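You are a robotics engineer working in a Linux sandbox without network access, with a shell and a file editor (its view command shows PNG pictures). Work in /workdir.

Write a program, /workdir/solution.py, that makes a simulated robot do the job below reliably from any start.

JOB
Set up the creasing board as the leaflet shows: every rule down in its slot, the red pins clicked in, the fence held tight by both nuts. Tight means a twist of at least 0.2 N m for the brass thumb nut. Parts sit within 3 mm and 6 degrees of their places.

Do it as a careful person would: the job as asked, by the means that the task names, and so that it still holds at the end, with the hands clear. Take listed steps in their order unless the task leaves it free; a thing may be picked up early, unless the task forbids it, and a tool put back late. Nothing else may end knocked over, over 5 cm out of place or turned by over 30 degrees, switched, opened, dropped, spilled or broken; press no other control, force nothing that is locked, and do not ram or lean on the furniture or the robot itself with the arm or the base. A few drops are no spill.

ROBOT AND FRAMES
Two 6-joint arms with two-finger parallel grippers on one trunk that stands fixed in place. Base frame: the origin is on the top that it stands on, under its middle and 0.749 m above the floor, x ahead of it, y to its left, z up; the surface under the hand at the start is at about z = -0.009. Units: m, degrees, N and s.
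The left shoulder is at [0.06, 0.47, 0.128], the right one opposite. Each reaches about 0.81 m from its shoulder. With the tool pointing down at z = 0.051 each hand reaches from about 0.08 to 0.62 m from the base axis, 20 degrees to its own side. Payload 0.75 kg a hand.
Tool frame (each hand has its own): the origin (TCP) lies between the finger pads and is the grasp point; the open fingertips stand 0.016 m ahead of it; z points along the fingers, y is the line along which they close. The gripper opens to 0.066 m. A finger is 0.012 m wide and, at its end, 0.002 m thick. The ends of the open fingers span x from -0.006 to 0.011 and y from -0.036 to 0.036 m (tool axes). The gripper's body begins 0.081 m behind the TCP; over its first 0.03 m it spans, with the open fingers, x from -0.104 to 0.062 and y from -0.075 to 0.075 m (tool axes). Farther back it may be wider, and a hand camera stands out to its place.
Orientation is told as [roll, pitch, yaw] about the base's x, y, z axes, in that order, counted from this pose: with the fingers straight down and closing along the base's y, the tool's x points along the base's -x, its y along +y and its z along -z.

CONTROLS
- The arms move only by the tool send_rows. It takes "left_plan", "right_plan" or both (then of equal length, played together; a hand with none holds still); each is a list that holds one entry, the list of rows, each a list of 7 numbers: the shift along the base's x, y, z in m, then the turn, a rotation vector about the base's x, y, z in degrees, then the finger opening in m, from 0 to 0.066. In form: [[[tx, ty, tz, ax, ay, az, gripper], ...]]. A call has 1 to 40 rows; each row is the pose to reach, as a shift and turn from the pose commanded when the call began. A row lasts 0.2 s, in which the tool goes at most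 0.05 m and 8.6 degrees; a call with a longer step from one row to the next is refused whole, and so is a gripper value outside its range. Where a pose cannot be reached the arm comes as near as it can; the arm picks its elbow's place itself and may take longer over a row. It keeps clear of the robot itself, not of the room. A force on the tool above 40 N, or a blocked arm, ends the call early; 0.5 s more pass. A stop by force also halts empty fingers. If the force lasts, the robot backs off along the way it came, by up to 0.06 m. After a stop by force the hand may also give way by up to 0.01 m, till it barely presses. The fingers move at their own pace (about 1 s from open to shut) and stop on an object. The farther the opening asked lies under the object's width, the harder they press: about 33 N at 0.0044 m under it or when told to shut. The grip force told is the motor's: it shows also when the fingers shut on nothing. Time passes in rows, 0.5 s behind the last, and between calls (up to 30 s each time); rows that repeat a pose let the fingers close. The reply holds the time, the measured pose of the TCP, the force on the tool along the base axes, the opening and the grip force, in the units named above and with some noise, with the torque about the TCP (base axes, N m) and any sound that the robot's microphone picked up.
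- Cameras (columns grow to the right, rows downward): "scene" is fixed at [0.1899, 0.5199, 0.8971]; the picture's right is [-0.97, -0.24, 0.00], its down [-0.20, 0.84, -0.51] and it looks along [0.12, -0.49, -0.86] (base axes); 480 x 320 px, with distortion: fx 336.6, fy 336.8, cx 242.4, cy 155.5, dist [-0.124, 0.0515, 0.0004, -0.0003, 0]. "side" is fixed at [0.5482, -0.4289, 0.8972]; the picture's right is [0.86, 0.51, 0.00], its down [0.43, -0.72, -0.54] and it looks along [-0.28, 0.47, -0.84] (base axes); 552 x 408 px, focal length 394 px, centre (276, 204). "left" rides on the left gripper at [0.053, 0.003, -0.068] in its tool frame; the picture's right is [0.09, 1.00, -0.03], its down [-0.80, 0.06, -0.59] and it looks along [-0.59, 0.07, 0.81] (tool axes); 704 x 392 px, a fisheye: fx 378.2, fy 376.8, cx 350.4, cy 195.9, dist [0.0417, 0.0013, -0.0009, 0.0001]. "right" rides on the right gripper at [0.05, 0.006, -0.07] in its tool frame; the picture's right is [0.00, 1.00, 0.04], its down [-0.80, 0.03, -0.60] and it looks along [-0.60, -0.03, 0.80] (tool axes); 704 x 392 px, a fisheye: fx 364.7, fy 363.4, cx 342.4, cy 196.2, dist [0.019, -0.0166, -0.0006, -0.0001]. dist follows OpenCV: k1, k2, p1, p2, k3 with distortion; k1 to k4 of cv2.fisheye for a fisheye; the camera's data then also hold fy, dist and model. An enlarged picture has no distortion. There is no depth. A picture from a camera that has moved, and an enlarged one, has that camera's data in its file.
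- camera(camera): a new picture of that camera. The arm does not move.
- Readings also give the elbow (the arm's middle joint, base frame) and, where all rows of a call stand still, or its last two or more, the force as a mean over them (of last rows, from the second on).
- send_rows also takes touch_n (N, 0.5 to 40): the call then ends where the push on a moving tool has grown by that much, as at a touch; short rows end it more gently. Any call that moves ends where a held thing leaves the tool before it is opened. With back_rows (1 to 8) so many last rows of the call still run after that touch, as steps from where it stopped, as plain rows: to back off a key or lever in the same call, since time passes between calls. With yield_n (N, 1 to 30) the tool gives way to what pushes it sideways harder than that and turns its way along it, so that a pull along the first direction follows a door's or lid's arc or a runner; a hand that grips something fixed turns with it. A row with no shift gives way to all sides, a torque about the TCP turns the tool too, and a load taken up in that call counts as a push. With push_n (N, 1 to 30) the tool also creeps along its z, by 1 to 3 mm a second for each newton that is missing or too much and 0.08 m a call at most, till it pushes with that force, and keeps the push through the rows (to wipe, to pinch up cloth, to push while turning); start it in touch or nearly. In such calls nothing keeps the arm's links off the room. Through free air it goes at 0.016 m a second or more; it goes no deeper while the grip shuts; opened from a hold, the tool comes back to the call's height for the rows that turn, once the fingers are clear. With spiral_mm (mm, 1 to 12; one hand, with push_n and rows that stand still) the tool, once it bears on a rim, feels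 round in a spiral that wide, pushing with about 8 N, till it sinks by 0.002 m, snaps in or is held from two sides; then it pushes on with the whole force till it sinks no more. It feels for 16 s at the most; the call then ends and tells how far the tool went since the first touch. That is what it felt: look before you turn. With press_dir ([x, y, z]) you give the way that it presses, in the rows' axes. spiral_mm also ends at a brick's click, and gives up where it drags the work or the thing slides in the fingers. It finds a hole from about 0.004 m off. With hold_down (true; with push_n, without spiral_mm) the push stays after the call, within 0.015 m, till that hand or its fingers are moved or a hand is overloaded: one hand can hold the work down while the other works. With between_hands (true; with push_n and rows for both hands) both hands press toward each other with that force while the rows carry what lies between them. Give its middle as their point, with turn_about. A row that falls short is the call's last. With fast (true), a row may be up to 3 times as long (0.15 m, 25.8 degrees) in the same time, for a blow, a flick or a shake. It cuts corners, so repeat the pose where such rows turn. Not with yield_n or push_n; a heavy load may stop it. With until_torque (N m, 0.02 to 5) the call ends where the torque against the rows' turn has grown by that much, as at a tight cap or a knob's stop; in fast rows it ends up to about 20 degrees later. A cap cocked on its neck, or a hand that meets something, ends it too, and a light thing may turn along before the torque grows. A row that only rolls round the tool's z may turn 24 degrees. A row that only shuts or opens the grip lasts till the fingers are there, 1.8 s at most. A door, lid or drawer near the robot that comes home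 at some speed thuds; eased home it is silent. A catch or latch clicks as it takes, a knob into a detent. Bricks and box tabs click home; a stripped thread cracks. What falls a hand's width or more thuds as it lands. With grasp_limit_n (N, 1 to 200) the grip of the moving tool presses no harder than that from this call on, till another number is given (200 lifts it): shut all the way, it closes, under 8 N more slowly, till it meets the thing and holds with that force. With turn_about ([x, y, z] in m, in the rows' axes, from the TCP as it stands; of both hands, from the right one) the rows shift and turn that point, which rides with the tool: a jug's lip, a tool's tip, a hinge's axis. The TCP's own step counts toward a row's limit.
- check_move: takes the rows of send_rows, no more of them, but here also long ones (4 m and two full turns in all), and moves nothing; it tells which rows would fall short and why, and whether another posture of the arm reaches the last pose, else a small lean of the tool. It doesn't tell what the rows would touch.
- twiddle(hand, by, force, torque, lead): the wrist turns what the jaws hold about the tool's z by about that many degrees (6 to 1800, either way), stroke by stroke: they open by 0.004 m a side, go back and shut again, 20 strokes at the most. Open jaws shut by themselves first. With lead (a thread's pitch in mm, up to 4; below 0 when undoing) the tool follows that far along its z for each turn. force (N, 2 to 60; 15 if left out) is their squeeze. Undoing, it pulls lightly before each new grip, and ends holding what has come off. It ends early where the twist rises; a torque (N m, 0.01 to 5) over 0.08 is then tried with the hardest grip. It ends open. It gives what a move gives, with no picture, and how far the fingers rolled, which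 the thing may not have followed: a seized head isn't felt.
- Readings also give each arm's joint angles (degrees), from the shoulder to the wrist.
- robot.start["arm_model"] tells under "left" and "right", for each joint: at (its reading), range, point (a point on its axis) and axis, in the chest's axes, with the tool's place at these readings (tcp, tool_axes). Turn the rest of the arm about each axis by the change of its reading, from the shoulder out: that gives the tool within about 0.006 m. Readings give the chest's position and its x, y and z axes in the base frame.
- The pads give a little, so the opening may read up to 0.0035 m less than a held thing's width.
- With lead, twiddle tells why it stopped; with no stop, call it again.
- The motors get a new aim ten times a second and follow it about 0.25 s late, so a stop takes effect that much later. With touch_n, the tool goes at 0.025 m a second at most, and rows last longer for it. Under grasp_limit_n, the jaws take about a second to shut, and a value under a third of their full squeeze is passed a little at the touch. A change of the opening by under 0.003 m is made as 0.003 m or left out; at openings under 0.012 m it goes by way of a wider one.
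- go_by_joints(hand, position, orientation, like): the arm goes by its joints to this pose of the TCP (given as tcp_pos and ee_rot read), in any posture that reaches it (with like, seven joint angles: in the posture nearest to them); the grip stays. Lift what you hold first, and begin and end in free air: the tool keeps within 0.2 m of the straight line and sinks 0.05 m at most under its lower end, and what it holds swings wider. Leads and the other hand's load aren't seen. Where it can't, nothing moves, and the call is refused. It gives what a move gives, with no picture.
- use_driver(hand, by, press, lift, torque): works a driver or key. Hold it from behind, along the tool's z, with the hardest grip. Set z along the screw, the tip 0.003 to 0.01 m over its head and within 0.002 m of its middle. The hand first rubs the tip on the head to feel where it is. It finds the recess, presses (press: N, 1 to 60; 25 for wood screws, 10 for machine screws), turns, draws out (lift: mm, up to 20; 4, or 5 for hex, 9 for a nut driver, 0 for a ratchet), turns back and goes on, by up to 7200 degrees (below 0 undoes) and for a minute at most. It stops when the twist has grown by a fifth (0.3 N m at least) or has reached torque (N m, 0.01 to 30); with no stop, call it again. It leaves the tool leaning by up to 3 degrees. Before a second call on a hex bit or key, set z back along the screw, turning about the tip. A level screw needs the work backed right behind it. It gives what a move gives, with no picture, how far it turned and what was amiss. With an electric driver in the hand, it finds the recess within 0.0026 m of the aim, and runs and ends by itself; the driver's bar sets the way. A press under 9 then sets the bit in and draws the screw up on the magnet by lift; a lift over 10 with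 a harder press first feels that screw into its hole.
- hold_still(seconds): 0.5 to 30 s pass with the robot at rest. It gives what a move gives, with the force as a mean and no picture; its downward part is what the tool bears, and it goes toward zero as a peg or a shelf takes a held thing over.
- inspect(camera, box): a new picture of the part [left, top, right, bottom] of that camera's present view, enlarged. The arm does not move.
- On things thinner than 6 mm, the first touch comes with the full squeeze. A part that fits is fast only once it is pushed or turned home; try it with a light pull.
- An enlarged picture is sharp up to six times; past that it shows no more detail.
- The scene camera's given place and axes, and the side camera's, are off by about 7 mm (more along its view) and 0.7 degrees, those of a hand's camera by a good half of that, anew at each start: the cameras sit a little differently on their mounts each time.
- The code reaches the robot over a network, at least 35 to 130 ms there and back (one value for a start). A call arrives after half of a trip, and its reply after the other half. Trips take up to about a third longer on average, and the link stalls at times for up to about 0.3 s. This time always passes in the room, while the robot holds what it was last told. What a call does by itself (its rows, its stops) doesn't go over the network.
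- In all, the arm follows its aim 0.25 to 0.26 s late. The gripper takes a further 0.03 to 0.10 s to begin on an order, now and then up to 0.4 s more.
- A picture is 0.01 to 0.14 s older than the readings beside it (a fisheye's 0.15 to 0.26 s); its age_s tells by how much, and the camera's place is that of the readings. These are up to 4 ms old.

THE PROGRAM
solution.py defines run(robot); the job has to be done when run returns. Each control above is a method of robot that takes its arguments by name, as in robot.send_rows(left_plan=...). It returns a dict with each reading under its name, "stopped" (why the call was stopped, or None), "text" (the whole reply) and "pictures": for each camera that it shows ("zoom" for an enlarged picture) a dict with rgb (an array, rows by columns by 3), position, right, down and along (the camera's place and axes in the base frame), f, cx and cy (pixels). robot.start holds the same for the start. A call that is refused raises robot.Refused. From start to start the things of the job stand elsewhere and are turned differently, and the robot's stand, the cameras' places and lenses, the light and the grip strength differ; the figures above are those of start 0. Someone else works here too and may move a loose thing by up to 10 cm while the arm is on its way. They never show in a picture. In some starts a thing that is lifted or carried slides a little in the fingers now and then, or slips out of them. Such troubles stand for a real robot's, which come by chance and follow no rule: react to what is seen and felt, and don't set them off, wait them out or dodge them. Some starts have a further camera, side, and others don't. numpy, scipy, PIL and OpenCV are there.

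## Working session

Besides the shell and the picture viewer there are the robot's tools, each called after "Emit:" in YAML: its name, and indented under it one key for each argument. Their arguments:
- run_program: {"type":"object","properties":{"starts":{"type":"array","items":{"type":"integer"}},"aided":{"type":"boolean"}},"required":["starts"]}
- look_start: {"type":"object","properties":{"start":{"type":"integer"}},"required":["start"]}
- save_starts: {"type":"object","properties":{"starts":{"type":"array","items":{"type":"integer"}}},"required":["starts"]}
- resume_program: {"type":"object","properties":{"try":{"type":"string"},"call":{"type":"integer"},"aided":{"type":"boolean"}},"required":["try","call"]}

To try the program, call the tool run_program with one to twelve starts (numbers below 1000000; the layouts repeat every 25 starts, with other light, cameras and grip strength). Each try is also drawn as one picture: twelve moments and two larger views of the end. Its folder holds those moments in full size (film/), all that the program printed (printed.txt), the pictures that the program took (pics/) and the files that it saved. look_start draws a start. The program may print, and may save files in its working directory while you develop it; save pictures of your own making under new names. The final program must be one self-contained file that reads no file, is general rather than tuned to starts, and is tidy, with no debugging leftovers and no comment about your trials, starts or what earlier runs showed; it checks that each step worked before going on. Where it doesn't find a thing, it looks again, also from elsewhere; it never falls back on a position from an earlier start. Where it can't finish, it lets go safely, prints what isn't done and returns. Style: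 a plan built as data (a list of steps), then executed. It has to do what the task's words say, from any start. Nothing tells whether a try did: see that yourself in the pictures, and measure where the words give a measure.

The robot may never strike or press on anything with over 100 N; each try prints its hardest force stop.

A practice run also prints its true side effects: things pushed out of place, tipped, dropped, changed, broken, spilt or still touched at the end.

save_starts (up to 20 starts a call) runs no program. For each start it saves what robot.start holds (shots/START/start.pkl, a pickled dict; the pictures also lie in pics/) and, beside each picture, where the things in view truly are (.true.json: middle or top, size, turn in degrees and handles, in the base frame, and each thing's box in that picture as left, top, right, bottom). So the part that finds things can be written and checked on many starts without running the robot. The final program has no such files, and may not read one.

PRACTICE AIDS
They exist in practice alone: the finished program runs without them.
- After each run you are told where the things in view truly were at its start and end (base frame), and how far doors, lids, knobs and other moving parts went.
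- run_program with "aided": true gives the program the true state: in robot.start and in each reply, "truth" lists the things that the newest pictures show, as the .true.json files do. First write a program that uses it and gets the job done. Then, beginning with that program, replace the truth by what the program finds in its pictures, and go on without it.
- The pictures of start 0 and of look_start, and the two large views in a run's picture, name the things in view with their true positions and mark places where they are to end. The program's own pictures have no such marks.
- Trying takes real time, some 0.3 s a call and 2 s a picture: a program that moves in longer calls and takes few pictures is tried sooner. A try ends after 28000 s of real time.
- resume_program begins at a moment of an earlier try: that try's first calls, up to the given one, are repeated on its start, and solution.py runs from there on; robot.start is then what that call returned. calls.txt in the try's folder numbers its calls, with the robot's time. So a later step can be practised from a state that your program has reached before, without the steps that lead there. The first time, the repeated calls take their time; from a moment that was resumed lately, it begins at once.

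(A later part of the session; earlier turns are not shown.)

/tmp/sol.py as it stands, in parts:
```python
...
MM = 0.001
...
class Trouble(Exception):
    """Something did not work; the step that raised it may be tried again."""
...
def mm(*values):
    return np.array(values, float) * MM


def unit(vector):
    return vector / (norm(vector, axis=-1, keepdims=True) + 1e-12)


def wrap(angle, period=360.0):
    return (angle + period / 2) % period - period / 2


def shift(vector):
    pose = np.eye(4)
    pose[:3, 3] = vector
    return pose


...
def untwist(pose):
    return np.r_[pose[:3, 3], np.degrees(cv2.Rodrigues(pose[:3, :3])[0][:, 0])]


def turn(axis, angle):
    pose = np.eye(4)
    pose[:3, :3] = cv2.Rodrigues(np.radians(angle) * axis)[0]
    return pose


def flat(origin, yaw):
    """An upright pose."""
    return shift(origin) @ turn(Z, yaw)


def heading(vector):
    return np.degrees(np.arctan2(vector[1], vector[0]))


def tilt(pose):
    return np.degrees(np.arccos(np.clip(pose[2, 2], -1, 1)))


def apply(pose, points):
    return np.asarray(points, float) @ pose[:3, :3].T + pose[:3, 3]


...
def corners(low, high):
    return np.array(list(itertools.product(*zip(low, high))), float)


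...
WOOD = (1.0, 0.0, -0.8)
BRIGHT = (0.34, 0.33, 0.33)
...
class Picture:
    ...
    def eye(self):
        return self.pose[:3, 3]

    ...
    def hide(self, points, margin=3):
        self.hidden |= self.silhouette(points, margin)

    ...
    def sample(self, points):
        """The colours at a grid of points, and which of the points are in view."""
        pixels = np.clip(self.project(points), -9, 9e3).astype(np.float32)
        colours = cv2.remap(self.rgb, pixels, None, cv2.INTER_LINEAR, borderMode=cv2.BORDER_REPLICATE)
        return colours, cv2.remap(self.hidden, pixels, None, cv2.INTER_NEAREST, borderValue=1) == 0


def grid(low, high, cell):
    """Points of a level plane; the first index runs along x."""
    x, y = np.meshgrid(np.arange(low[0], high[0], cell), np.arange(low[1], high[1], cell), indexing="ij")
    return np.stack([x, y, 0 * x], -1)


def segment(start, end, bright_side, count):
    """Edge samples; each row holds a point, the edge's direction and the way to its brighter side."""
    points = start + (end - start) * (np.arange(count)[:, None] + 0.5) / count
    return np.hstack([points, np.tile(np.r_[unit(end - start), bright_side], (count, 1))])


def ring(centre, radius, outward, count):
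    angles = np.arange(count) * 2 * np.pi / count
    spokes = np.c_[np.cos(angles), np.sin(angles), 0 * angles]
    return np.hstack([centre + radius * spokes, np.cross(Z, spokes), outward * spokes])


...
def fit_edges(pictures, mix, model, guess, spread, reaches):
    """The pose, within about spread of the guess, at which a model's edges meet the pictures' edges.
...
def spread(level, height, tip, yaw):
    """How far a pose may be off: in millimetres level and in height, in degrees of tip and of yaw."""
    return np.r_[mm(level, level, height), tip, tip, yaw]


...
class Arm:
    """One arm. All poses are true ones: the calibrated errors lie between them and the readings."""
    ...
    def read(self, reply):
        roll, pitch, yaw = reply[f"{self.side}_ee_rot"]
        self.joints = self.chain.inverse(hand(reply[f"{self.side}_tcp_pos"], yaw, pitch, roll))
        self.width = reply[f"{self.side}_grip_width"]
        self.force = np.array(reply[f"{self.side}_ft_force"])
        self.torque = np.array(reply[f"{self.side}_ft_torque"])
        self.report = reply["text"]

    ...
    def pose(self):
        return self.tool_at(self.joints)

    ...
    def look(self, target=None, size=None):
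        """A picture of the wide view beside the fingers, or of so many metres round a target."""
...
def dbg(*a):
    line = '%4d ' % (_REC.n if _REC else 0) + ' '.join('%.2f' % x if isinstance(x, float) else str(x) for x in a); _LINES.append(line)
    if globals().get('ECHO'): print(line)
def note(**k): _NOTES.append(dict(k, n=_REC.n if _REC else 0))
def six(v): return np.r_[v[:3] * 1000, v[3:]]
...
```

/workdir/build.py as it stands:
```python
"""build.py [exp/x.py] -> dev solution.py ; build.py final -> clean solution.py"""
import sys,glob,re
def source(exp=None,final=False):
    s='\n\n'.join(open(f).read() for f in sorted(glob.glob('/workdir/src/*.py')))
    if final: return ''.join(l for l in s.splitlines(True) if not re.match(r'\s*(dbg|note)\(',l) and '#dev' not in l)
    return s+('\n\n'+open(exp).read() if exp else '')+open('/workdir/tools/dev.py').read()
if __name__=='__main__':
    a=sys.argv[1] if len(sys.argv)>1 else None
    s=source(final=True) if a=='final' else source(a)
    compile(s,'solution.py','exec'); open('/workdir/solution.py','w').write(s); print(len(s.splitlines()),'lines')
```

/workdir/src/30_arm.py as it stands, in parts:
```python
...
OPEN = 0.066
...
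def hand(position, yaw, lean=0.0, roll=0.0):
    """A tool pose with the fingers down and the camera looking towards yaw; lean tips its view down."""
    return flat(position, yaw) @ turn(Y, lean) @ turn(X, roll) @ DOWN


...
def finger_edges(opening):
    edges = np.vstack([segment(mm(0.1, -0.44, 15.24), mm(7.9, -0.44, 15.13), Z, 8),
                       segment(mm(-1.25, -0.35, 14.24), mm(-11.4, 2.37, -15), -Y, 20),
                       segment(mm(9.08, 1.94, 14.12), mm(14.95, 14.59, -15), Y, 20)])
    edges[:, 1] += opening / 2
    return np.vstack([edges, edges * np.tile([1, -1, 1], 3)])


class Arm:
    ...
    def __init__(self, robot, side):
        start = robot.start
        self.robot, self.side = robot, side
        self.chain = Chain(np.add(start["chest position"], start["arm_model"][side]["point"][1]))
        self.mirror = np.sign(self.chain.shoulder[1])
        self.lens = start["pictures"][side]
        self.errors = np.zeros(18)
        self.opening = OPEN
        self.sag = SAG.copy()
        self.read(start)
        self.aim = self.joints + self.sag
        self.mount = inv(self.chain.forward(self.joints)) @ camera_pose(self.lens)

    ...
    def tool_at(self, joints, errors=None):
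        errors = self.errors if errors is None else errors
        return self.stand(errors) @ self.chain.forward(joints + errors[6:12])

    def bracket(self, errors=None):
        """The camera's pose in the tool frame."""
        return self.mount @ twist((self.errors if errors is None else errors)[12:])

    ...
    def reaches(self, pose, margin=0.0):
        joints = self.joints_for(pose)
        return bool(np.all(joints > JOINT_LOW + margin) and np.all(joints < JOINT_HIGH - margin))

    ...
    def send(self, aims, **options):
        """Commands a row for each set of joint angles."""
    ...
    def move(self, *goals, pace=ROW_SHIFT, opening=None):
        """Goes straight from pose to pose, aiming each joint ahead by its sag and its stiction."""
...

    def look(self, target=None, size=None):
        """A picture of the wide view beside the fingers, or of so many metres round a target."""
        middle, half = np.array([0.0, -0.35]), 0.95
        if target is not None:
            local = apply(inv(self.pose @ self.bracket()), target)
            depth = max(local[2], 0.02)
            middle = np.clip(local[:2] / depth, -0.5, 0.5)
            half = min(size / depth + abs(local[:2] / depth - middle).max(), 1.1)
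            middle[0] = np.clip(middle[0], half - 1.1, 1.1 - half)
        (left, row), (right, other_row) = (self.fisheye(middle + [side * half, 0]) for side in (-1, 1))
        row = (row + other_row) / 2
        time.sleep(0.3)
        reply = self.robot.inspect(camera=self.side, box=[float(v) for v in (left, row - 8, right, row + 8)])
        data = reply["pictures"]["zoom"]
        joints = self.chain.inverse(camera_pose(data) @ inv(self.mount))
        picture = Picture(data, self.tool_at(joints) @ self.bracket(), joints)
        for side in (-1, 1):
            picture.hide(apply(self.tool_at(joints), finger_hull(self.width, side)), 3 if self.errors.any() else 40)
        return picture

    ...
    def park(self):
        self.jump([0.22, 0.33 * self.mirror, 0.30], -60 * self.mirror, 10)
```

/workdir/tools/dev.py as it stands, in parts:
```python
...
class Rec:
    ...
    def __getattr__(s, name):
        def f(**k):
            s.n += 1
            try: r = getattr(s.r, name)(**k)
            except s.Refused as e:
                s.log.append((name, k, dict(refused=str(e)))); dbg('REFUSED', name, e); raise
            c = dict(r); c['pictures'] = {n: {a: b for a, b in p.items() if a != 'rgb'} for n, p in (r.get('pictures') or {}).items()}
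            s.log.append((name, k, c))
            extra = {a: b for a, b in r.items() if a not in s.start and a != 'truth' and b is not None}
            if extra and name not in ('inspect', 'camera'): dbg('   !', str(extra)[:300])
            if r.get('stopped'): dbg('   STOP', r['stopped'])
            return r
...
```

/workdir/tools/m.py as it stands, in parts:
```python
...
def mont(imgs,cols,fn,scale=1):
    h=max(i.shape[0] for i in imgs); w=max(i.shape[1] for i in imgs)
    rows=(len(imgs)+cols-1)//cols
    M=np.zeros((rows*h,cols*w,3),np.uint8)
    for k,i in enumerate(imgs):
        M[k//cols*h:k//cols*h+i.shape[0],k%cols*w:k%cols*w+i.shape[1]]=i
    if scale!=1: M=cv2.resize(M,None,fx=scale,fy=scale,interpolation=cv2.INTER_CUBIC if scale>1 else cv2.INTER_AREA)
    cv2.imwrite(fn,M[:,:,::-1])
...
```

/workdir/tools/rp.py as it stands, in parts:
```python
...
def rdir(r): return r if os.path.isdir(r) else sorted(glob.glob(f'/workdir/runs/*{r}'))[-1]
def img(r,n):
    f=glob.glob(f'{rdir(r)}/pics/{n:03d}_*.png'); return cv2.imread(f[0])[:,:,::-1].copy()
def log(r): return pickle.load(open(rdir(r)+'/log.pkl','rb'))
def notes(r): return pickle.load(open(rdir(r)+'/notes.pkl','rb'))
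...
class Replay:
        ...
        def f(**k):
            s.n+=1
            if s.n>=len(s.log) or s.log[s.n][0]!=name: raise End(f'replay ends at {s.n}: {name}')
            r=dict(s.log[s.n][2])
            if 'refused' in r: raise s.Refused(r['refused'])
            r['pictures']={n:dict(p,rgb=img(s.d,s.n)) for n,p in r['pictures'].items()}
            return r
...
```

View /workdir/v/a.png

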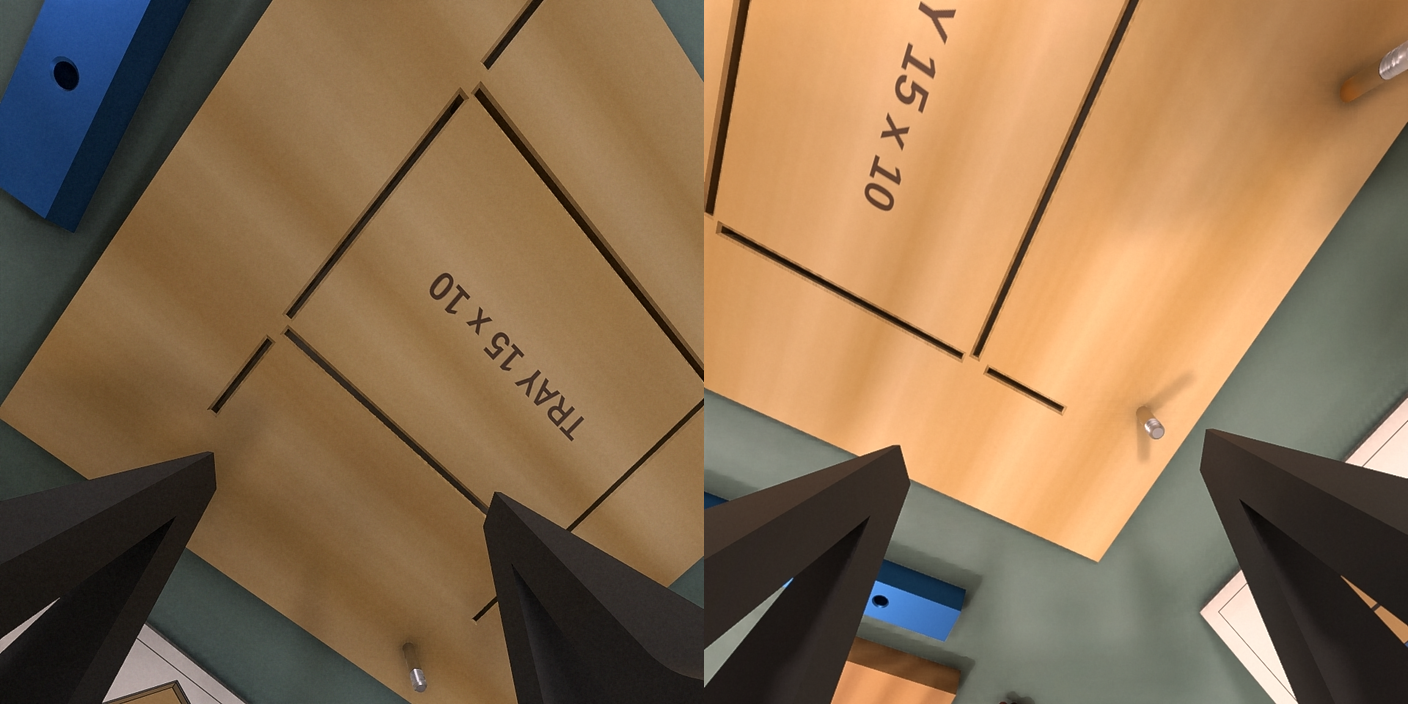

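```bash
cd /workdir && ls runs/013_start2/pics runs/013_start0/pics | grep png | tr '\n' ' '; cat runs/013_start2/calls.txt | tr '\n' ';'; cat runs/013_start2/pics/0*zoom.json | head -c 600
```

```text
000_left.png 000_right.png 000_scene.png 000_side.png 003_zoom.png 006_zoom.png 010_zoom.png 012_zoom.png 015_zoom.png 019_zoom.png 000_left.png 000_right.png 000_scene.png 000_side.png 003_zoom.png 006_zoom.png 010_zoom.png 012_zoom.png 015_zoom.png 019_zoom.png 1 1.8 s go_by_joints;2 3.4 s go_by_joints;3 3.8 s inspect;4 6.8 s send_rows;5 7.2 s inspect;6 12.6 s send_rows;7 14.4 s send_rows;8 14.9 s inspect;9 17.1 s go_by_joints;10 17.5 s inspect;11 20.5 s send_rows;12 20.9 s inspect;13 26.4 s send_rows;14 28.2 s send_rows;15 28.6 s inspect;16 30.8 s go_by_joints;{"position": [0.1967, 0.3614, 0.3748], "right": [0.8479, 0.5294, 0.0272], "down": [0.4863, -0.7972, 0.3577], "along": [0.2111, -0.2901, -0.9335], "f": 368.5, "cx": 351.9, "cy": 469.7, "age_s": 0.249}{"position": [0.2435, 0.1154, 0.3501], "right": [-0.0358, 0.999, 0.0243], "down": [0.8537, 0.018, 0.5204], "along": [0.5194, 0.0393, -0.8536], "f": 368.5, "cx": 351.9, "cy": 469.7, "age_s": 0.232}{"position": [0.3393, 0.2641, 0.3631], "right": [0.2065, -0.9774, 0.0462], "down": [-0.9166, -0.1767, 0.3586], "along": [-0.3424, -0.1164, -0.9323], "f": 368.5, "cx": 351.9, "cy": 469.7, "age_s": 0.254}{"p
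```

```bash
cd /workdir && python3 - <<'E'
s=open('tools/rp.py').read()
s=s.replace("""    f=glob.glob(f'{rdir(r)}/pics/{n:03d}_*.png'); return cv2.imread(f[0])[:,:,::-1].copy()
def log(r): return""","""    return cv2.imread(picmap(r)[n])[:,:,::-1].copy()
import functools
@functools.cache
def picmap(r):
    fs=sorted((f for f in glob.glob(f'{rdir(r)}/pics/*.png') if '/000_' not in f),key=lambda f:int(os.path.basename(f).split('_')[0]))
    return dict(zip([i for i,l in enumerate(log(r)) if i and l[2].get('pictures')],fs))
@functools.cache
def log(r): return""")
open('tools/rp.py','w').write(s)
s=open('tools/dev.py').read()
s=s.replace("a != 'truth' and b is not None}","a != 'truth' and 'joints allow' not in a and b is not None}")
open('tools/dev.py','w').write(s)
E
python3 - <<'E'
import sys; sys.path.insert(0,'/workdir/tools')
from rp import *
r='013_start2'; ns=list(picmap(r))
mont([img(r,n) for n in ns],3,'/workdir/v/a.png',0.65)
E
```

```text
(no output)
```

View /workdir/v/a.png

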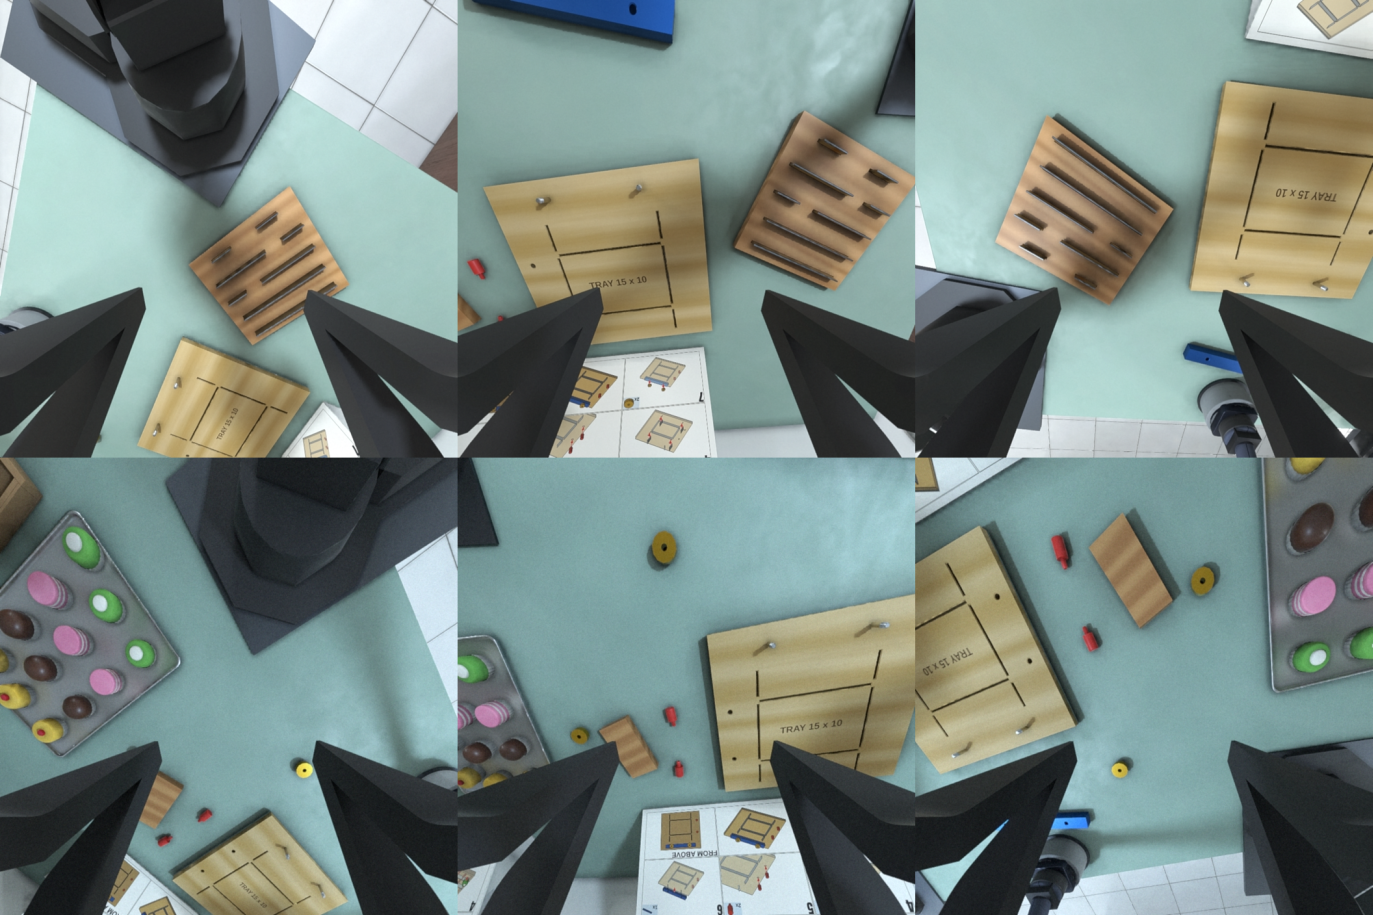

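```bash
cd /workdir && cat > src/40_board.py <<'E'
# --------------------------------------------------------------------------------------- the board

BOARD_HALF = mm(135, 125, 0)
BOARD_HEIGHT = 0.020
CHAMFER = 0.00115
PIN_HOLES = [mm(-115, 20, 0), mm(-115, -60, 0)]
STUDS = [mm(-62, 102, 0), mm(62, 102, 0)]
STUD_HEIGHT = 0.025
LONG, MEDIUM, SHORT = 0.144, 0.090, 0.034
SLOTS = ([(LONG, flat(mm(0, y, 0), 0)) for y in (30, -70)]
         + [(MEDIUM, flat(mm(x, -20, 0), 90)) for x in (-75, 75)]
         + [(SHORT, flat(mm(x, y, 0), 90)) for x in (-75, 75) for y in (54, -94)])
WORK_AREA = (-0.12, -0.62), (0.80, 0.66)


def block_edges(eye, half, height, step, inward=1):
    """The outline of a block whose top is centred on the origin, as seen from the eye."""
    edges = []
    for normal in (X, Y, -X, -Y):
        along = np.cross(Z, normal)
        middle = normal * half - Z * height * (eye @ normal > abs(normal) @ half)
        count = max(int(2 * abs(along) @ half / step), 5)
        edges.append(segment(middle - 0.94 * along * half, middle + 0.94 * along * half, -inward * normal, count))
    return np.vstack(edges)


def board_edges(eye):
    edges = [ring(hole - CHAMFER * Z, 0.0031, 1, 12) for hole in PIN_HOLES]
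    for length, slot in SLOTS:
        along, across, _, middle = slot[:3].T
        middle = middle - CHAMFER * Z
        for side in (-1, 1):
            wall, span = middle + side * 0.0012 * across, (length / 2 - 0.0016) * along
            end = middle + side * (length / 2 + 0.0004) * along
            edges += [segment(wall - span, wall + span, side * across, int(length / 0.007) + 3),
                      segment(end - MM * across, end + MM * across, side * along, 1)]
    edges = np.vstack(edges)
    sight = eye - edges[:, :3]
    edges = edges[(sight * edges[:, 6:]).sum(1) < 0.75 * sight[:, 2]]
    return np.vstack([edges, block_edges(eye, BOARD_HALF, BOARD_HEIGHT, 0.009)])


def is_wood(colours):
    red, green, blue = np.moveaxis(colours + 5, -1, 0)
    return (red > 1.25 * blue) & (red > green) & (green > 1.03 * blue) & (green > 0.45 * red)


def match_wooden(picture, height, half, lines, area=WORK_AREA):
    """The likeliest pose of a wooden block with dark lines, (length, pose) each, on its top."""
    cell = 0.003
    points = grid(*area, cell / 2) + height * Z
    colours, seen = picture.sample(points)
    wood = cv2.morphologyEx((is_wood(colours) & seen).astype(np.uint8), cv2.MORPH_CLOSE, np.ones((11, 11)))
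    ground = cv2.morphologyEx(colours[..., 0], cv2.MORPH_CLOSE, np.ones((11, 11)))
    dark = np.clip(3 * (ground - colours[..., 0]) / (ground + 20) - 0.3, 0, 1) * wood
    cues = np.dstack([(2.0 * wood - 1) * seen, cv2.GaussianBlur(dark, (0, 0), 2.5)]).astype(np.float32)[::2, ::2]
    size = int(norm(half) / cell) + 5
    around = grid([-size] * 2, [size + 1] * 2, 1) * cell
    beyond = (abs(around) - half)[..., :2].max(-1)
    marks = sum((abs(apply(inv(pose), around)) <= [length / 2, cell, 1]).all(-1) for length, pose in lines)
    template = np.dstack([0.2 * (beyond < 0) - np.sign(beyond) * (abs(beyond) < 0.012), 10.0 * marks])
    best = (-np.inf, None)
    for yaw in range(0, 360, 4):
        turned = cv2.warpAffine(template.astype(np.float32), cv2.getRotationMatrix2D((size, size), yaw, 1), None)
        _, score, _, (column, row) = cv2.minMaxLoc(cv2.matchTemplate(cues, turned, cv2.TM_CCORR))
        if score > best[0]:
            best = score, flat(points[2 * (row + size), 2 * (column + size)], yaw)
    return best[1]


def find_board(picture, height, leeway):
    """The board's fit in a picture that may show it anywhere, or None."""
    guess = match_wooden(picture, height, BOARD_HALF, SLOTS)
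    fits = [fit_edges([picture], WOOD, board_edges, guess @ flip, leeway, (18, 12, 8, 5, 3, 2.5))
            for flip in (np.eye(4), flat(mm(0, -40, 0), 180))]
    best = max(fits, key=lambda fit: fit.matched)
    dbg('find_board', [(f.matched, round(f.support, 2)) for f in fits], best.pose[:3, 3] * 1000, heading(best.pose[:3, 0]), tilt(best.pose))
    return best if best.matched > 110 and best.support > 0.5 else None
E
python3 - <<'E'
import sys; sys.path.insert(0,'/workdir/tools')
from rp import *
ims=[]
for s in (0,2,3,4,5,14):
    r=f'013_start{s}'; L=log(r); R=Replay(r); A={h:Arm(R,h) for h in('left','right')}
    print(s)
    for n in picmap(r):
        R.n=n-1; a=A[L[n][1]['camera']]; a.read(L[n-1][2]); p=a.look(); t=time.time()
        f=find_board(p,0.015,spread(30,30,6,6))
print(time.time()-t)
E
```

```text
0
   0 find_board [(262, 0.87), (184, 0.69)] [362.95  -6.39  -5.49] -95.73 3.87
   0 find_board [(302, 1.0), (235, 0.78)] [366.58  -7.83   2.03] -95.50 4.03
   0 find_board [(220, 0.86), (189, 0.78)] [365.5   -6.86  -1.68] -96.04 3.90
   0 find_board [(258, 0.9), (174, 0.66)] [378.42 -18.88  21.34] -95.72 2.27
   0 find_board [(276, 1.0), (206, 0.76)] [363.79 -13.24  18.84] -95.76 2.41
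   0 find_board [(147, 0.86), (132, 0.71)] [372.08  -8.05  20.43] -95.40 1.87
2
   0 find_board [(188, 0.82), (140, 0.59)] [385.86  32.84  19.69] 98.51 4.84
   0 find_board [(253, 1.0), (189, 0.71)] [384.72  23.77  20.88] 98.54 4.57
   0 find_board [(218, 0.89), (189, 0.68)] [389.82  37.17  20.1 ] 97.88 4.86
   0 find_board [(142, 0.72), (117, 0.66)] [389.2   34.48  13.36] 98.55 2.49
   0 find_board [(214, 1.0), (157, 0.73)] [379.49  33.59  16.4 ] 98.05 2.17
   0 find_board [(187, 0.85), (142, 0.65)] [382.62  39.44  19.22] 98.61 1.92
3
   0 find_board [(85, 0.55), (79, 0.38)] [219.53  26.31  42.7 ] 95.79 8.94
   0 find_board [(282, 1.0), (206, 0.8)] [229.88  18.3   18.87] -177.42 2.18
   0 find_board [(118, 0.84), (85, 0.62)] [220.6  30.6  16.8] -177.85 1.80
   0 find_board [(97, 0.56), (80, 0.48)] [223.19  16.09  46.43] 91.40 3.67
   0 find_board [(152, 0.98), (105, 0.83)] [222.83  39.3   16.06] -176.68 0.75
   0 find_board [(49, 0.92), (20, 0.77)] [216.24  49.88  20.22] -175.72 4.57
4
   0 find_board [(231, 0.89), (206, 0.73)] [291.21 135.72   7.52] 0.83 0.81
   0 find_board [(315, 1.0), (243, 0.77)] [286.49 142.     8.06] 0.69 0.48
   0 find_board [(223, 1.0), (157, 0.68)] [281.64 127.44   8.29] 0.66 0.24
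   0 find_board [(102, 0.52), (59, 0.36)] [327.11  90.73 -15.53] 179.20 2.93
   0 find_board [(103, 0.46), (85, 0.45)] [313.48  97.46  13.42] 86.99 5.57
   0 find_board [(60, 0.88), (40, 0.62)] [325.82 114.38 -37.28] -2.58 13.19
5
   0 find_board [(136, 0.7), (146, 0.69)] [338.08  19.92  17.9 ] -23.37 1.98
   0 find_board [(262, 0.98), (200, 0.68)] [317.49 -20.    12.12] 157.00 2.29
   0 find_board [(102, 0.37), (80, 0.27)] [489.98 344.68   8.44] -117.91 6.09
   0 find_board [(105, 0.72), (102, 0.84)] [301.61   4.24  26.68] 153.36 3.47
   0 find_board [(261, 0.99), (201, 0.79)] [291.63  -2.92  20.8 ] 153.76 3.71
   0 find_board [(176, 0.94), (125, 0.93)] [294.13  -3.2   27.96] 153.43 4.60
14
   0 find_board [(221, 0.9), (140, 0.63)] [300.76  42.53   0.26] -90.49 1.65
   0 find_board [(342, 0.99), (265, 0.8)] [313.09  47.27   1.51] -90.43 1.96
   0 find_board [(155, 0.83), (135, 0.68)] [298.42  49.11   0.52] -90.71 1.71
   0 find_board [(161, 0.87), (105, 0.56)] [313.75  32.53   1.47] -89.76 2.85
   0 find_board [(255, 0.98), (223, 0.84)] [307.34  29.48   8.28] -89.29 2.25
   0 find_board [(120, 0.88), (102, 0.72)] [312.34  34.69   7.59] -89.45 1.62
0.671983003616333
```

```bash
cd /workdir && python3 - <<'E'
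s=open('src/40_board.py').read()
old=s[s.index('def block_edges'):s.index('def board_edges')]
new='''def block_edges(eye, half, step, height=None):
    """The outline of a block whose top is centred on the origin; given its height, with the near foot."""
    edges = [np.zeros((0, 9))]
    for normal in (X, Y, -X, -Y):
        middle, span = normal * half, 0.94 * np.cross(Z, normal) * half
        if eye @ normal > norm(middle):
            if height is None:
                continue
            middle = middle - height * Z
        edges.append(segment(middle - span, middle + span, -normal, max(int(2 * norm(span) / step), 6)))
    return np.vstack(edges)


'''
s=s.replace(old,new).replace("block_edges(eye, BOARD_HALF, BOARD_HEIGHT, 0.009)","block_edges(eye, BOARD_HALF, 0.009)").replace("best.matched > 110 and best.support > 0.5","best.matched > 130 and best.support > 0.85")
open('src/40_board.py','w').write(s)
s=open('src/30_arm.py').read()
s=s.replace("3 if self.errors.any() else 40)","self.finger_margin)").replace("        self.opening = OPEN\n","        self.finger_margin = 35\n        self.opening = OPEN\n")
open('src/30_arm.py','w').write(s)
E
cat > src/50_calibration.py <<'E'
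# ------------------------------------------------------------------------------------- calibration

ERROR_SPREAD = np.r_[mm(5, 5, 5), 0.3, 0.3, 0.3, 0.7, 0.5, 0.5, 3, 3, 3, mm(4, 4, 4), 0.5, 0.5, 0.5]
ERROR_PROBE = 0.01
# Hand poses counted along the way from the shoulder to the board: back, aside, height, yaw, lean, roll.
CALIBRATION_VIEWS = [(0.26, 0.10, 0.13, -20, -28, 0), (0.20, -0.08, 0.24, 20, -15, 0),
                     (0.08, 0.00, 0.24, 60, 15, 20), (0.04, 0.00, 0.14, 150, 0, 0),
                     (0.00, -0.04, 0.11, 80, 0, 0), (0.03, 0.00, 0.11, 0, 0, 0),
                     (0.08, 0.00, 0.24, -60, 15, -20), (0.04, 0.00, 0.14, -150, 0, 0),
                     (0.00, 0.04, 0.11, -80, 0, 0)]


class Calibration:
    """Least squares for the errors of the arms (stand, joint zeros, camera bracket) and the board's pose."""

    def __init__(self, arms, board):
        self.arms = arms
        self.prior = np.r_[np.zeros(18 * len(arms)), board[:3, 3], heading(board[:3, 0])]
        self.scale = np.r_[np.tile(ERROR_SPREAD, len(arms)), 0.1, 0.1, 0.05, 20]
        self.state = self.prior.copy()
        self.sightings = []

    def board(self, state=None):
        state = self.state if state is None else state
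        return flat(state[-4:-1], state[-1])

    def add(self, arm, picture, fit, fingers=False):
        floor = spread(0.1, 0.1, 0.15, 0.15) if fingers else spread(0.15, 0.15, 0.05, 0.05)
        covariance = inv(fit.information + np.diag(spread(50, 50, 20, 20) ** -2)) + np.diag(floor ** 2)
        root, seen = inv(np.linalg.cholesky(covariance)), inv(fit.pose) @ picture.pose
        own, joints = 18 * self.arms.index(arm) + np.arange(18), picture.joints

        def residual(state):
            tool = np.eye(4) if fingers else inv(arm.tool_at(joints, state[own])) @ self.board(state)
            return root @ untwist(seen @ inv(arm.bracket(state[own])) @ tool)

        self.sightings.append((residual, np.r_[own, -4:0]))
        return self.solve()

    def solve(self):
        """Updates the arms and tells how badly the worst sighting fits, in standard deviations."""
        probes = np.diag(self.scale * ERROR_PROBE)
        for _ in range(3):
            normal, gradient, worst = np.eye(len(self.state)), (self.state - self.prior) / self.scale, 0.0
            for residual, columns in self.sightings:
                value = residual(self.state)
                slopes = np.zeros((6, len(self.state)))
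                for column in columns:
                    slopes[:, column] = (residual(self.state + probes[column])
                                         - residual(self.state - probes[column])) / (2 * ERROR_PROBE)
                normal += slopes.T @ slopes
                gradient += slopes.T @ value
                worst = max(worst, norm(value))
            self.state = self.state - self.scale * np.linalg.solve(normal, gradient)
        for arm, errors in zip(self.arms, self.state[:-4].reshape(-1, 18)):
            arm.errors = errors
        return worst


def first_sight_of_board(arm):
    for x, y, yaw in ((0.30, 0.12, 0), (0.26, 0.04, -60), (0.34, 0.10, -150), (0.30, 0.28, 0)):
        arm.move(hand([x, y * arm.mirror, 0.28], yaw * arm.mirror))
        picture = arm.look()
        fit = find_board(picture, BOARD_HEIGHT, spread(30, 30, 6, 6))
        if fit:
            return picture, fit
    raise Trouble(f"the {arm.side} camera does not find the board")


def calibration_poses(arm, board):
    bearing = board[:3, 3] - arm.chain.shoulder
    over = flat(arm.chain.shoulder * [1, 1, 0], heading(bearing)) @ shift(min(norm(bearing[:2]) - 0.03, 0.52) * X)
    side = arm.mirror
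    for back, aside, height, yaw, lean, roll in CALIBRATION_VIEWS:
        position = apply(over, [-back, aside * side, board[2, 3] + height])
        position[0] = np.clip(position[0], 0.21, 0.36)
        pose = hand(position, heading(bearing) + yaw * side, lean, roll * side)
        if arm.reaches(pose):
            yield pose


def calibrate(arms):
    """Calibrates both arms and gives the board's pose."""
    calibration = None
    for arm in arms:
        picture, fit = first_sight_of_board(arm)
        calibration = calibration or Calibration(arms, fit.pose)
        calibration.add(arm, picture, fit)
        for pose in calibration_poses(arm, calibration.board()):
            arm.move(pose)
            picture = arm.look(calibration.board()[:3, 3], 0.19)
            fit = fit_edges([picture], WOOD, board_edges, calibration.board(), spread(15, 15, 3, 3), (16, 10, 5, 3, 2.5))
            dbg('view', arm.side, fit.matched, fit.support, six(untwist(inv(calibration.board()) @ fit.pose)))
            if fit.support < 0.85 or fit.matched < 50:
                fit = find_board(picture, calibration.board()[2, 3], spread(30, 30, 6, 6))
            if fit and calibration.add(arm, picture, fit) > 9:
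                raise Trouble("the board moved while the arms were being calibrated")
        for opening in (0.03, OPEN):
            arm.grip(opening)
            picture = arm.look(arm.pose[:3, 3], 0.06)
            picture.hidden[:] = 0
            fit = fit_edges([picture], BRIGHT, lambda eye: finger_edges(arm.width), picture.pose @ inv(arm.bracket()),
                            spread(2, 2, 1, 1), (12, 8, 4, 2.5))
            dbg('fingers', arm.side, fit.matched, fit.support, six(untwist(arm.bracket() @ inv(picture.pose) @ fit.pose)))
            if fit.support > 0.6:
                w = calibration.add(arm, picture, fit, fingers=True)
                dbg('worst', w)
        dbg('errors', six(arm.errors[:6]), arm.errors[6:12], six(arm.errors[12:]), calibration.state[-4:] * [1000, 1000, 1000, 1])
        arm.finger_margin = 3
        arm.move(shift(0.08 * Z) @ arm.pose)
        arm.park()
    note(errors=[a.errors for a in arms], board=calibration.board(), mounts=[a.mount for a in arms])
    return calibration.board()
E
python3 - <<'E'
s=open('/workdir/src/30_arm.py').read()
s=s.replace('''    def look(self, target''','''    def grip(self, opening, **options):
        self.opening = opening
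        self.send([self.aim] * 2, **options)

    def look(self, target''')
open('/workdir/src/30_arm.py','w').write(s)
E
cat > exp/cal.py <<'E'
def experiment(robot):
    arms=[Arm(robot,s) for s in('left','right')]; L,R=arms
    for a in arms[::-1]: a.park()
    B=calibrate(arms); tz=B[2,3]-0.02
    L.move(hand([0.33,0.3,0.25],0)); p=L.look()
    rows=[(LONG,flat(mm(0,68,0),0)),(LONG,flat(mm(0,34,0),0)),(MEDIUM,flat(mm(-30,0,0),0)),(MEDIUM,flat(mm(30,-34,0),0))]+[(SHORT,flat(mm(x,y,0),0)) for x,y in((60,0),(-60,-34),(-40,-68),(40,-68))]
    p.hide(apply(B,corners(-BOARD_HALF,BOARD_HALF)))
    H=match_wooden(p,tz+0.02,mm(90,85,0),rows); hy=heading(H[:3,0]); dbg(H[:3,3]*1000,hy); note(H=H)
    for dy in(90,0):
        y=wrap(hy+dy+30,180)-30
        L.move(hand(H[:3,3]+0.12*Z+turn(Z,y)[:3,0]*0.0,y)); L.look(H[:3,3],0.13)
    for s in STUDS:
        P=apply(B,s); d=unit((P-L.chain.shoulder)*[1,1,0])
        for ang in(-50,50):
            y=heading(d)+ang; q=hand(P-turn(Z,y)[:3,0]*0.08-d*0.05+0.08*Z,y,-10)
            if L.reaches(q): L.move(q); L.look(P+0.01*Z,0.06)
    L.move(shift(0.08*Z)@L.pose); L.park()
    for a in arms:
        for x,y,yaw in((0.30,0.33,0),(0.36,0.14,0),(0.36,0.14,-170),(0.22,0.2,-170)):
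            q=hand([x,y*a.mirror,0.26],yaw*a.mirror,5)
            if a.reaches(q): a.move(q); a.look()
        a.park()
E
python3 build.py exp/cal.py
```

```text
699 lines
```

Emit:
run_program:
  starts: [5,10,17]

```text
start 5: the program ran to its end; ended at 161 s after 85 calls; force stops 0; side effects: none; picture: runs/014_start5/film.png
truly, at the start (base frame, m): creasing board middle [0.305, -0.014, 0.017], turned 156.0 degrees; long creasing rule middle [0.489, 0.298, 0.013], turned 62.0 degrees; long creasing rule middle [0.459, 0.314, 0.013], turned 62.0 degrees; medium creasing rule middle [0.444, 0.357, 0.013], turned 62.0 degrees; medium creasing rule middle [0.385, 0.32, 0.013], turned 62.0 degrees; short creasing rule middle [0.401, 0.278, 0.013], turned -119.0 degrees; short creasing rule middle [0.428, 0.399, 0.013], turned 62.0 degrees; short creasing rule middle [0.389, 0.398, 0.013], turned 62.0 degrees; short creasing rule middle [0.351, 0.327, 0.013], turned 62.0 degrees; blue fence bar middle [0.604, -0.267, 0.003], turned -24.0 degrees; red side pin middle [0.28, -0.307, 0.001], turned -88.0 degrees; brass thumb nut middle [0.105, -0.206, 0.001], turned 128.0 degrees; red side pin middle [0.38, -0.259, 0.017], turned 75.0 degrees; brass thumb nut middle [0.222, -0.236, 0.001], turned -164.0 degrees; pin holder middle [0.355, -0.263, 0.003], turned -80.0 degrees; slotted rule holder middle [0.429, 0.331, 0.002], turned -118.0 degrees
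truly, at the end (base frame, m): creasing board middle [0.305, -0.014, 0.017], turned 156.0 degrees; long creasing rule middle [0.489, 0.298, 0.013], turned 62.0 degrees; long creasing rule middle [0.459, 0.314, 0.013], turned 62.0 degrees; medium creasing rule middle [0.444, 0.357, 0.013], turned 62.0 degrees; medium creasing rule middle [0.385, 0.32, 0.013], turned 62.0 degrees; short creasing rule middle [0.401, 0.278, 0.013], turned -119.0 degrees; short creasing rule middle [0.428, 0.399, 0.013], turned 62.0 degrees; short creasing rule middle [0.389, 0.398, 0.013], turned 62.0 degrees; short creasing rule middle [0.351, 0.327, 0.013], turned 62.0 degrees; blue fence bar middle [0.604, -0.267, 0.003], turned -24.0 degrees; red side pin middle [0.28, -0.307, 0.001], turned -88.0 degrees; brass thumb nut middle [0.105, -0.206, 0.001], turned 128.0 degrees; red side pin middle [0.38, -0.259, 0.017], turned 75.0 degrees; brass thumb nut middle [0.222, -0.236, 0.001], turned -164.0 degrees; pink layer cake middle [0.303, -0.445, 0.017], turned 110.0 degrees; green coconut cake middle [0.254, -0.48, 0.019], turned 84.0 degrees

start 10: the program ran to its end; ended at 160 s after 84 calls; force stops 0; side effects: none; picture: runs/014_start10/film.png
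truly, at the start (base frame, m): creasing board middle [0.371, 0.054, 0.02], turned -92.0 degrees; long creasing rule middle [0.329, 0.307, 0.017], turned 76.0 degrees; long creasing rule middle [0.296, 0.315, 0.017], turned 76.0 degrees; medium creasing rule middle [0.27, 0.353, 0.017], turned 76.0 degrees; medium creasing rule middle [0.223, 0.303, 0.017], turned 76.0 degrees; short creasing rule middle [0.248, 0.265, 0.017], turned 76.0 degrees; short creasing rule middle [0.244, 0.39, 0.017], turned 76.0 degrees; short creasing rule middle [0.207, 0.379, 0.017], turned 76.0 degrees; short creasing rule middle [0.187, 0.301, 0.017], turned 76.0 degrees; blue fence bar middle [0.374, -0.166, 0.007], turned 179.0 degrees; red side pin middle [0.352, -0.271, 0.005], turned 69.0 degrees; brass thumb nut middle [0.217, -0.201, 0.005], turned -38.0 degrees; red side pin middle [0.482, -0.268, 0.005], turned -75.0 degrees; brass thumb nut middle [0.28, -0.247, 0.005], turned 141.0 degrees; pin holder middle [0.36, -0.229, 0.007], turned 85.0 degrees; slotted rule holder middle [0.262, 0.324, 0.006], turned -104.0 degrees
truly, at the end (base frame, m): creasing board middle [0.371, 0.054, 0.02], turned -92.0 degrees; long creasing rule middle [0.329, 0.307, 0.017], turned 76.0 degrees; long creasing rule middle [0.296, 0.315, 0.017], turned 76.0 degrees; medium creasing rule middle [0.27, 0.353, 0.017], turned 76.0 degrees; medium creasing rule middle [0.223, 0.303, 0.017], turned 76.0 degrees; short creasing rule middle [0.248, 0.265, 0.017], turned 76.0 degrees; short creasing rule middle [0.244, 0.39, 0.017], turned 76.0 degrees; short creasing rule middle [0.207, 0.379, 0.017], turned 76.0 degrees; short creasing rule middle [0.187, 0.301, 0.017], turned 76.0 degrees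; blue fence bar middle [0.374, -0.166, 0.007], turned 179.0 degrees; red side pin middle [0.352, -0.271, 0.005], turned 69.0 degrees; brass thumb nut middle [0.217, -0.201, 0.005], turned -38.0 degrees; red side pin middle [0.482, -0.268, 0.005], turned -75.0 degrees; brass thumb nut middle [0.28, -0.247, 0.005], turned 141.0 degrees; slotted rule holder middle [0.262, 0.324, 0.006], turned -104.0 degrees; green coconut cake middle [0.252, -0.462, 0.022], turned 96.0 degrees

start 17: the program ran to its end; ended at 159 s after 87 calls; force stops 0; side effects: none; picture: runs/014_start17/film.png
truly, at the start (base frame, m): creasing board middle [0.324, 0.153, 0.014], turned 93.0 degrees; long creasing rule middle [0.431, 0.417, 0.01], turned 74.0 degrees; long creasing rule middle [0.398, 0.426, 0.01], turned 74.0 degrees; medium creasing rule middle [0.374, 0.464, 0.01], turned 74.0 degrees; medium creasing rule middle [0.324, 0.416, 0.01], turned 74.0 degrees; short creasing rule middle [0.349, 0.378, 0.01], turned 74.0 degrees; short creasing rule middle [0.349, 0.502, 0.01], turned 74.0 degrees; short creasing rule middle [0.311, 0.492, 0.01], turned 74.0 degrees; short creasing rule middle [0.289, 0.415, 0.01], turned 74.0 degrees; blue fence bar middle [0.327, -0.035, 0.0], turned 12.0 degrees; red side pin middle [0.323, -0.136, -0.002], turned 175.0 degrees; brass thumb nut middle [0.203, -0.092, -0.002], turned 34.0 degrees; red side pin middle [0.454, -0.106, -0.002], turned -127.0 degrees; brass thumb nut middle [0.223, -0.213, -0.002], turned 108.0 degrees; pin holder middle [0.31, -0.1, 0.016], turned 102.0 degrees; slotted rule holder middle [0.365, 0.436, -0.001], turned -106.0 degrees
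truly, at the end (base frame, m): creasing board middle [0.324, 0.153, 0.014], turned 93.0 degrees; long creasing rule middle [0.431, 0.417, 0.01], turned 74.0 degrees; long creasing rule middle [0.398, 0.426, 0.01], turned 74.0 degrees; medium creasing rule middle [0.374, 0.464, 0.01], turned 74.0 degrees; medium creasing rule middle [0.324, 0.416, 0.01], turned 74.0 degrees; short creasing rule middle [0.349, 0.378, 0.01], turned 74.0 degrees; short creasing rule middle [0.349, 0.502, 0.01], turned 74.0 degrees; short creasing rule middle [0.311, 0.492, 0.01], turned 74.0 degrees; short creasing rule middle [0.289, 0.415, 0.01], turned 74.0 degrees; blue fence bar middle [0.327, -0.035, 0.0], turned 12.0 degrees; red side pin middle [0.323, -0.136, -0.002], turned 175.0 degrees; brass thumb nut middle [0.203, -0.092, -0.002], turned 34.0 degrees; red side pin middle [0.454, -0.106, -0.002], turned -127.0 degrees; brass thumb nut middle [0.223, -0.213, -0.002], turned 108.0 degrees; green coconut cake middle [0.202, -0.358, 0.016], turned 102.0 degrees; pink layer cake middle [0.264, -0.346, 0.014], turned 102.0 degrees
```

```bash
cd /workdir && cat runs/014_start10/dbg.txt; grep -h -E "errors|worst|finger|Trace|Error|Trouble" runs/014_start{5,17}/dbg.txt
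```

```text
   4 find_board [(292, 0.99), (221, 0.74)] [372.21  49.9   10.28] -96.13 1.78
   6 view left 159 0.78 [ 0.27 -2.53  0.35  2.29  1.04  0.8 ]
   6 find_board [(159, 0.78), (132, 0.65)] [356.84  42.24   9.91] -95.73 2.52
   8 view left 202 0.96 [ 1.55 -0.12 -0.9   0.5   1.06  0.11]
  10 view left 237 0.98 [-1.67  1.35 -0.71 -0.12 -0.23  0.06]
  12 view left 215 0.99 [-0.52  0.68 -0.64 -0.08 -0.18  0.01]
  14 view left 191 0.92 [ 0.44 -0.34 -0.21  0.21  0.12 -0.03]
  17 view left 258 0.96 [ 0.08  0.23  0.17 -0.11  0.04  0.01]
  19 view left 185 0.88 [-0.36 -0.01  0.07  0.17 -0.07 -0.05]
  20    ! {'left_mean force': [-4.91, 5.82, -0.57], 'right_mean force': [3.98, 3.43, 1.44]}
  21 fingers left 91 0.95 [ 0.56 -0.12 -1.06  0.12 -0.01  0.54]
  21 worst 3.29
  22    ! {'left_mean force': [-3.25, 4.3, 0.04], 'right_mean force': [3.9, 3.36, 1.53]}
  23 fingers left 94 0.99 [-0.44 -0.02  1.82  0.03  0.13 -0.1 ]
  23 worst 8.73
  23 errors [ 0.02  0.   -0.05 -0.33  0.15 -0.  ] [-0.   -0.06  0.16 -1.52  0.47 -3.81] [-1.06  2.88 -4.4  -0.21  0.07 -0.56] [365.69  49.89  15.39 -92.3 ]
  27 find_board [(199, 1.0), (151, 0.75)] [370.36  58.95  14.93] -90.79 1.10
  29 view right 210 0.85 [ 1.72  3.16  1.87 -0.23  0.05 -0.1 ]
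  29 find_board [(210, 0.85), (153, 0.62)] [370.59  51.63  17.23] -92.14 0.23
  31 view right 188 0.99 [ 2.83 -0.21 -1.59 -0.12 -0.32 -0.06]
  33 view right 175 0.95 [ 1.05 -2.71 -0.74  0.02 -0.15 -0.09]
  35 view right 214 0.99 [-0.29 -0.25 -0.36 -0.    0.03 -0.  ]
  37 view right 193 0.99 [-0.17 -0.53 -0.05 -0.01 -0.    0.04]
  40 view right 192 0.95 [-0.16 -0.4   0.23  0.03  0.03  0.02]
  42 view right 167 0.90 [-0.21  0.11  0.03 -0.05  0.01 -0.01]
  43    ! {'left_mean force': [5.26, -5.21, 3.97], 'right_mean force': [-8.42, -11.9, -2.96]}
  44 fingers right 91 0.95 [ 1.04  0.14 -2.23 -0.35 -0.14 -0.42]
  44 worst 8.73
  45    ! {'left_mean force': [4.92, -5.24, 4.35], 'right_mean force': [3.0, 3.94, 1.93]}
  46 fingers right 94 1.00 [-0.23  0.06  1.51 -0.38 -0.01 -0.03]
  46 worst 9.47
  46 errors [-0.51 -0.72  0.36  0.06  0.63 -0.05] [-0.27 -0.58  0.04  0.53  0.5   0.71] [-1.87  0.15  2.27 -0.01 -0.09  0.09] [369.9   53.32  15.02 -91.79]
  50 [264.   322.    15.02] -104.00
  84 cpu 7.82
  21 fingers left 88 0.92 [ 0.72 -0.26 -2.33  0.3  -0.24  0.62]
  21 worst 4.77
  23 fingers left 90 0.95 [-0.36 -0.07  1.52  0.2  -0.1  -0.1 ]
  23 worst 8.79
  23 errors [ 0.05 -0.01 -0.01 -0.12  0.07  0.  ] [ 0.01 -0.09 -0.01 -0.98  1.75  1.21] [-2.81  0.33 -2.76  0.38  0.23 -0.17] [296.83 -15.2   12.84 155.82]
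  44 fingers right 88 0.92 [ 0.71  0.17 -2.95 -0.13 -0.27 -0.52]
  44 worst 8.79
  46 fingers right 91 0.98 [-0.31  0.    1.18 -0.18 -0.07 -0.  ]
  46 worst 8.79
  46 errors [-3.7   2.02  0.53 -0.27  0.22  0.18] [ 0.95 -0.17 -0.08 -4.13 -0.22 -2.46] [-2.58 -2.05  3.9   0.32 -0.08  0.15] [302.86 -16.08  12.29 156.09]
  24 fingers left 89 0.93 [ 0.65 -0.19 -2.24  0.26 -0.19  0.61]
  24 worst 5.40
  26 fingers left 93 1.00 [-0.33 -0.12  1.07  0.26 -0.05 -0.05]
  26 worst 8.68
  26 errors [-0.   -0.01 -0.04  0.01  0.36 -0.  ] [-0.    0.06 -0.75  0.6   0.68 -0.98] [-0.64 -0.08 -2.52 -0.09  0.44 -0.06] [327.04 154.06   9.75  92.84]
  47 fingers right 88 0.92 [ 1.01 -0.03 -2.1  -0.4  -0.19 -0.7 ]
  47 worst 8.68
  49 fingers right 96 1.00 [-0.38  0.08  1.66 -0.26  0.01  0.19]
  49 worst 9.52
  49 errors [ 0.66  1.07  0.9  -0.01 -0.02  0.02] [ 0.1   0.12  0.23 -1.31  0.73 -0.8 ] [-1.7  -0.15  1.01 -0.17  0.16  0.39] [324.36 151.28   8.85  92.47]
```

```bash
cd /workdir && python3 - <<'E'
import sys; sys.path.insert(0,'/workdir/tools')
from rp import *
r='014_start10'; L=log(r)
for n in(19,20,22,24): print(L[n][2]['left_grip_width'],L[n][2]['clock'])
print(L[20][2]['text'])
ns=[n for n in picmap(r) if n>50][:2]
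mont([img(r,n) for n in [21,6]+ns],2,'/workdir/v/a.png',0.9)
E
```

```text
Traceback (most recent call last):
  File "<stdin>", line 4, in <module>
KeyError: 'left_grip_width'
```

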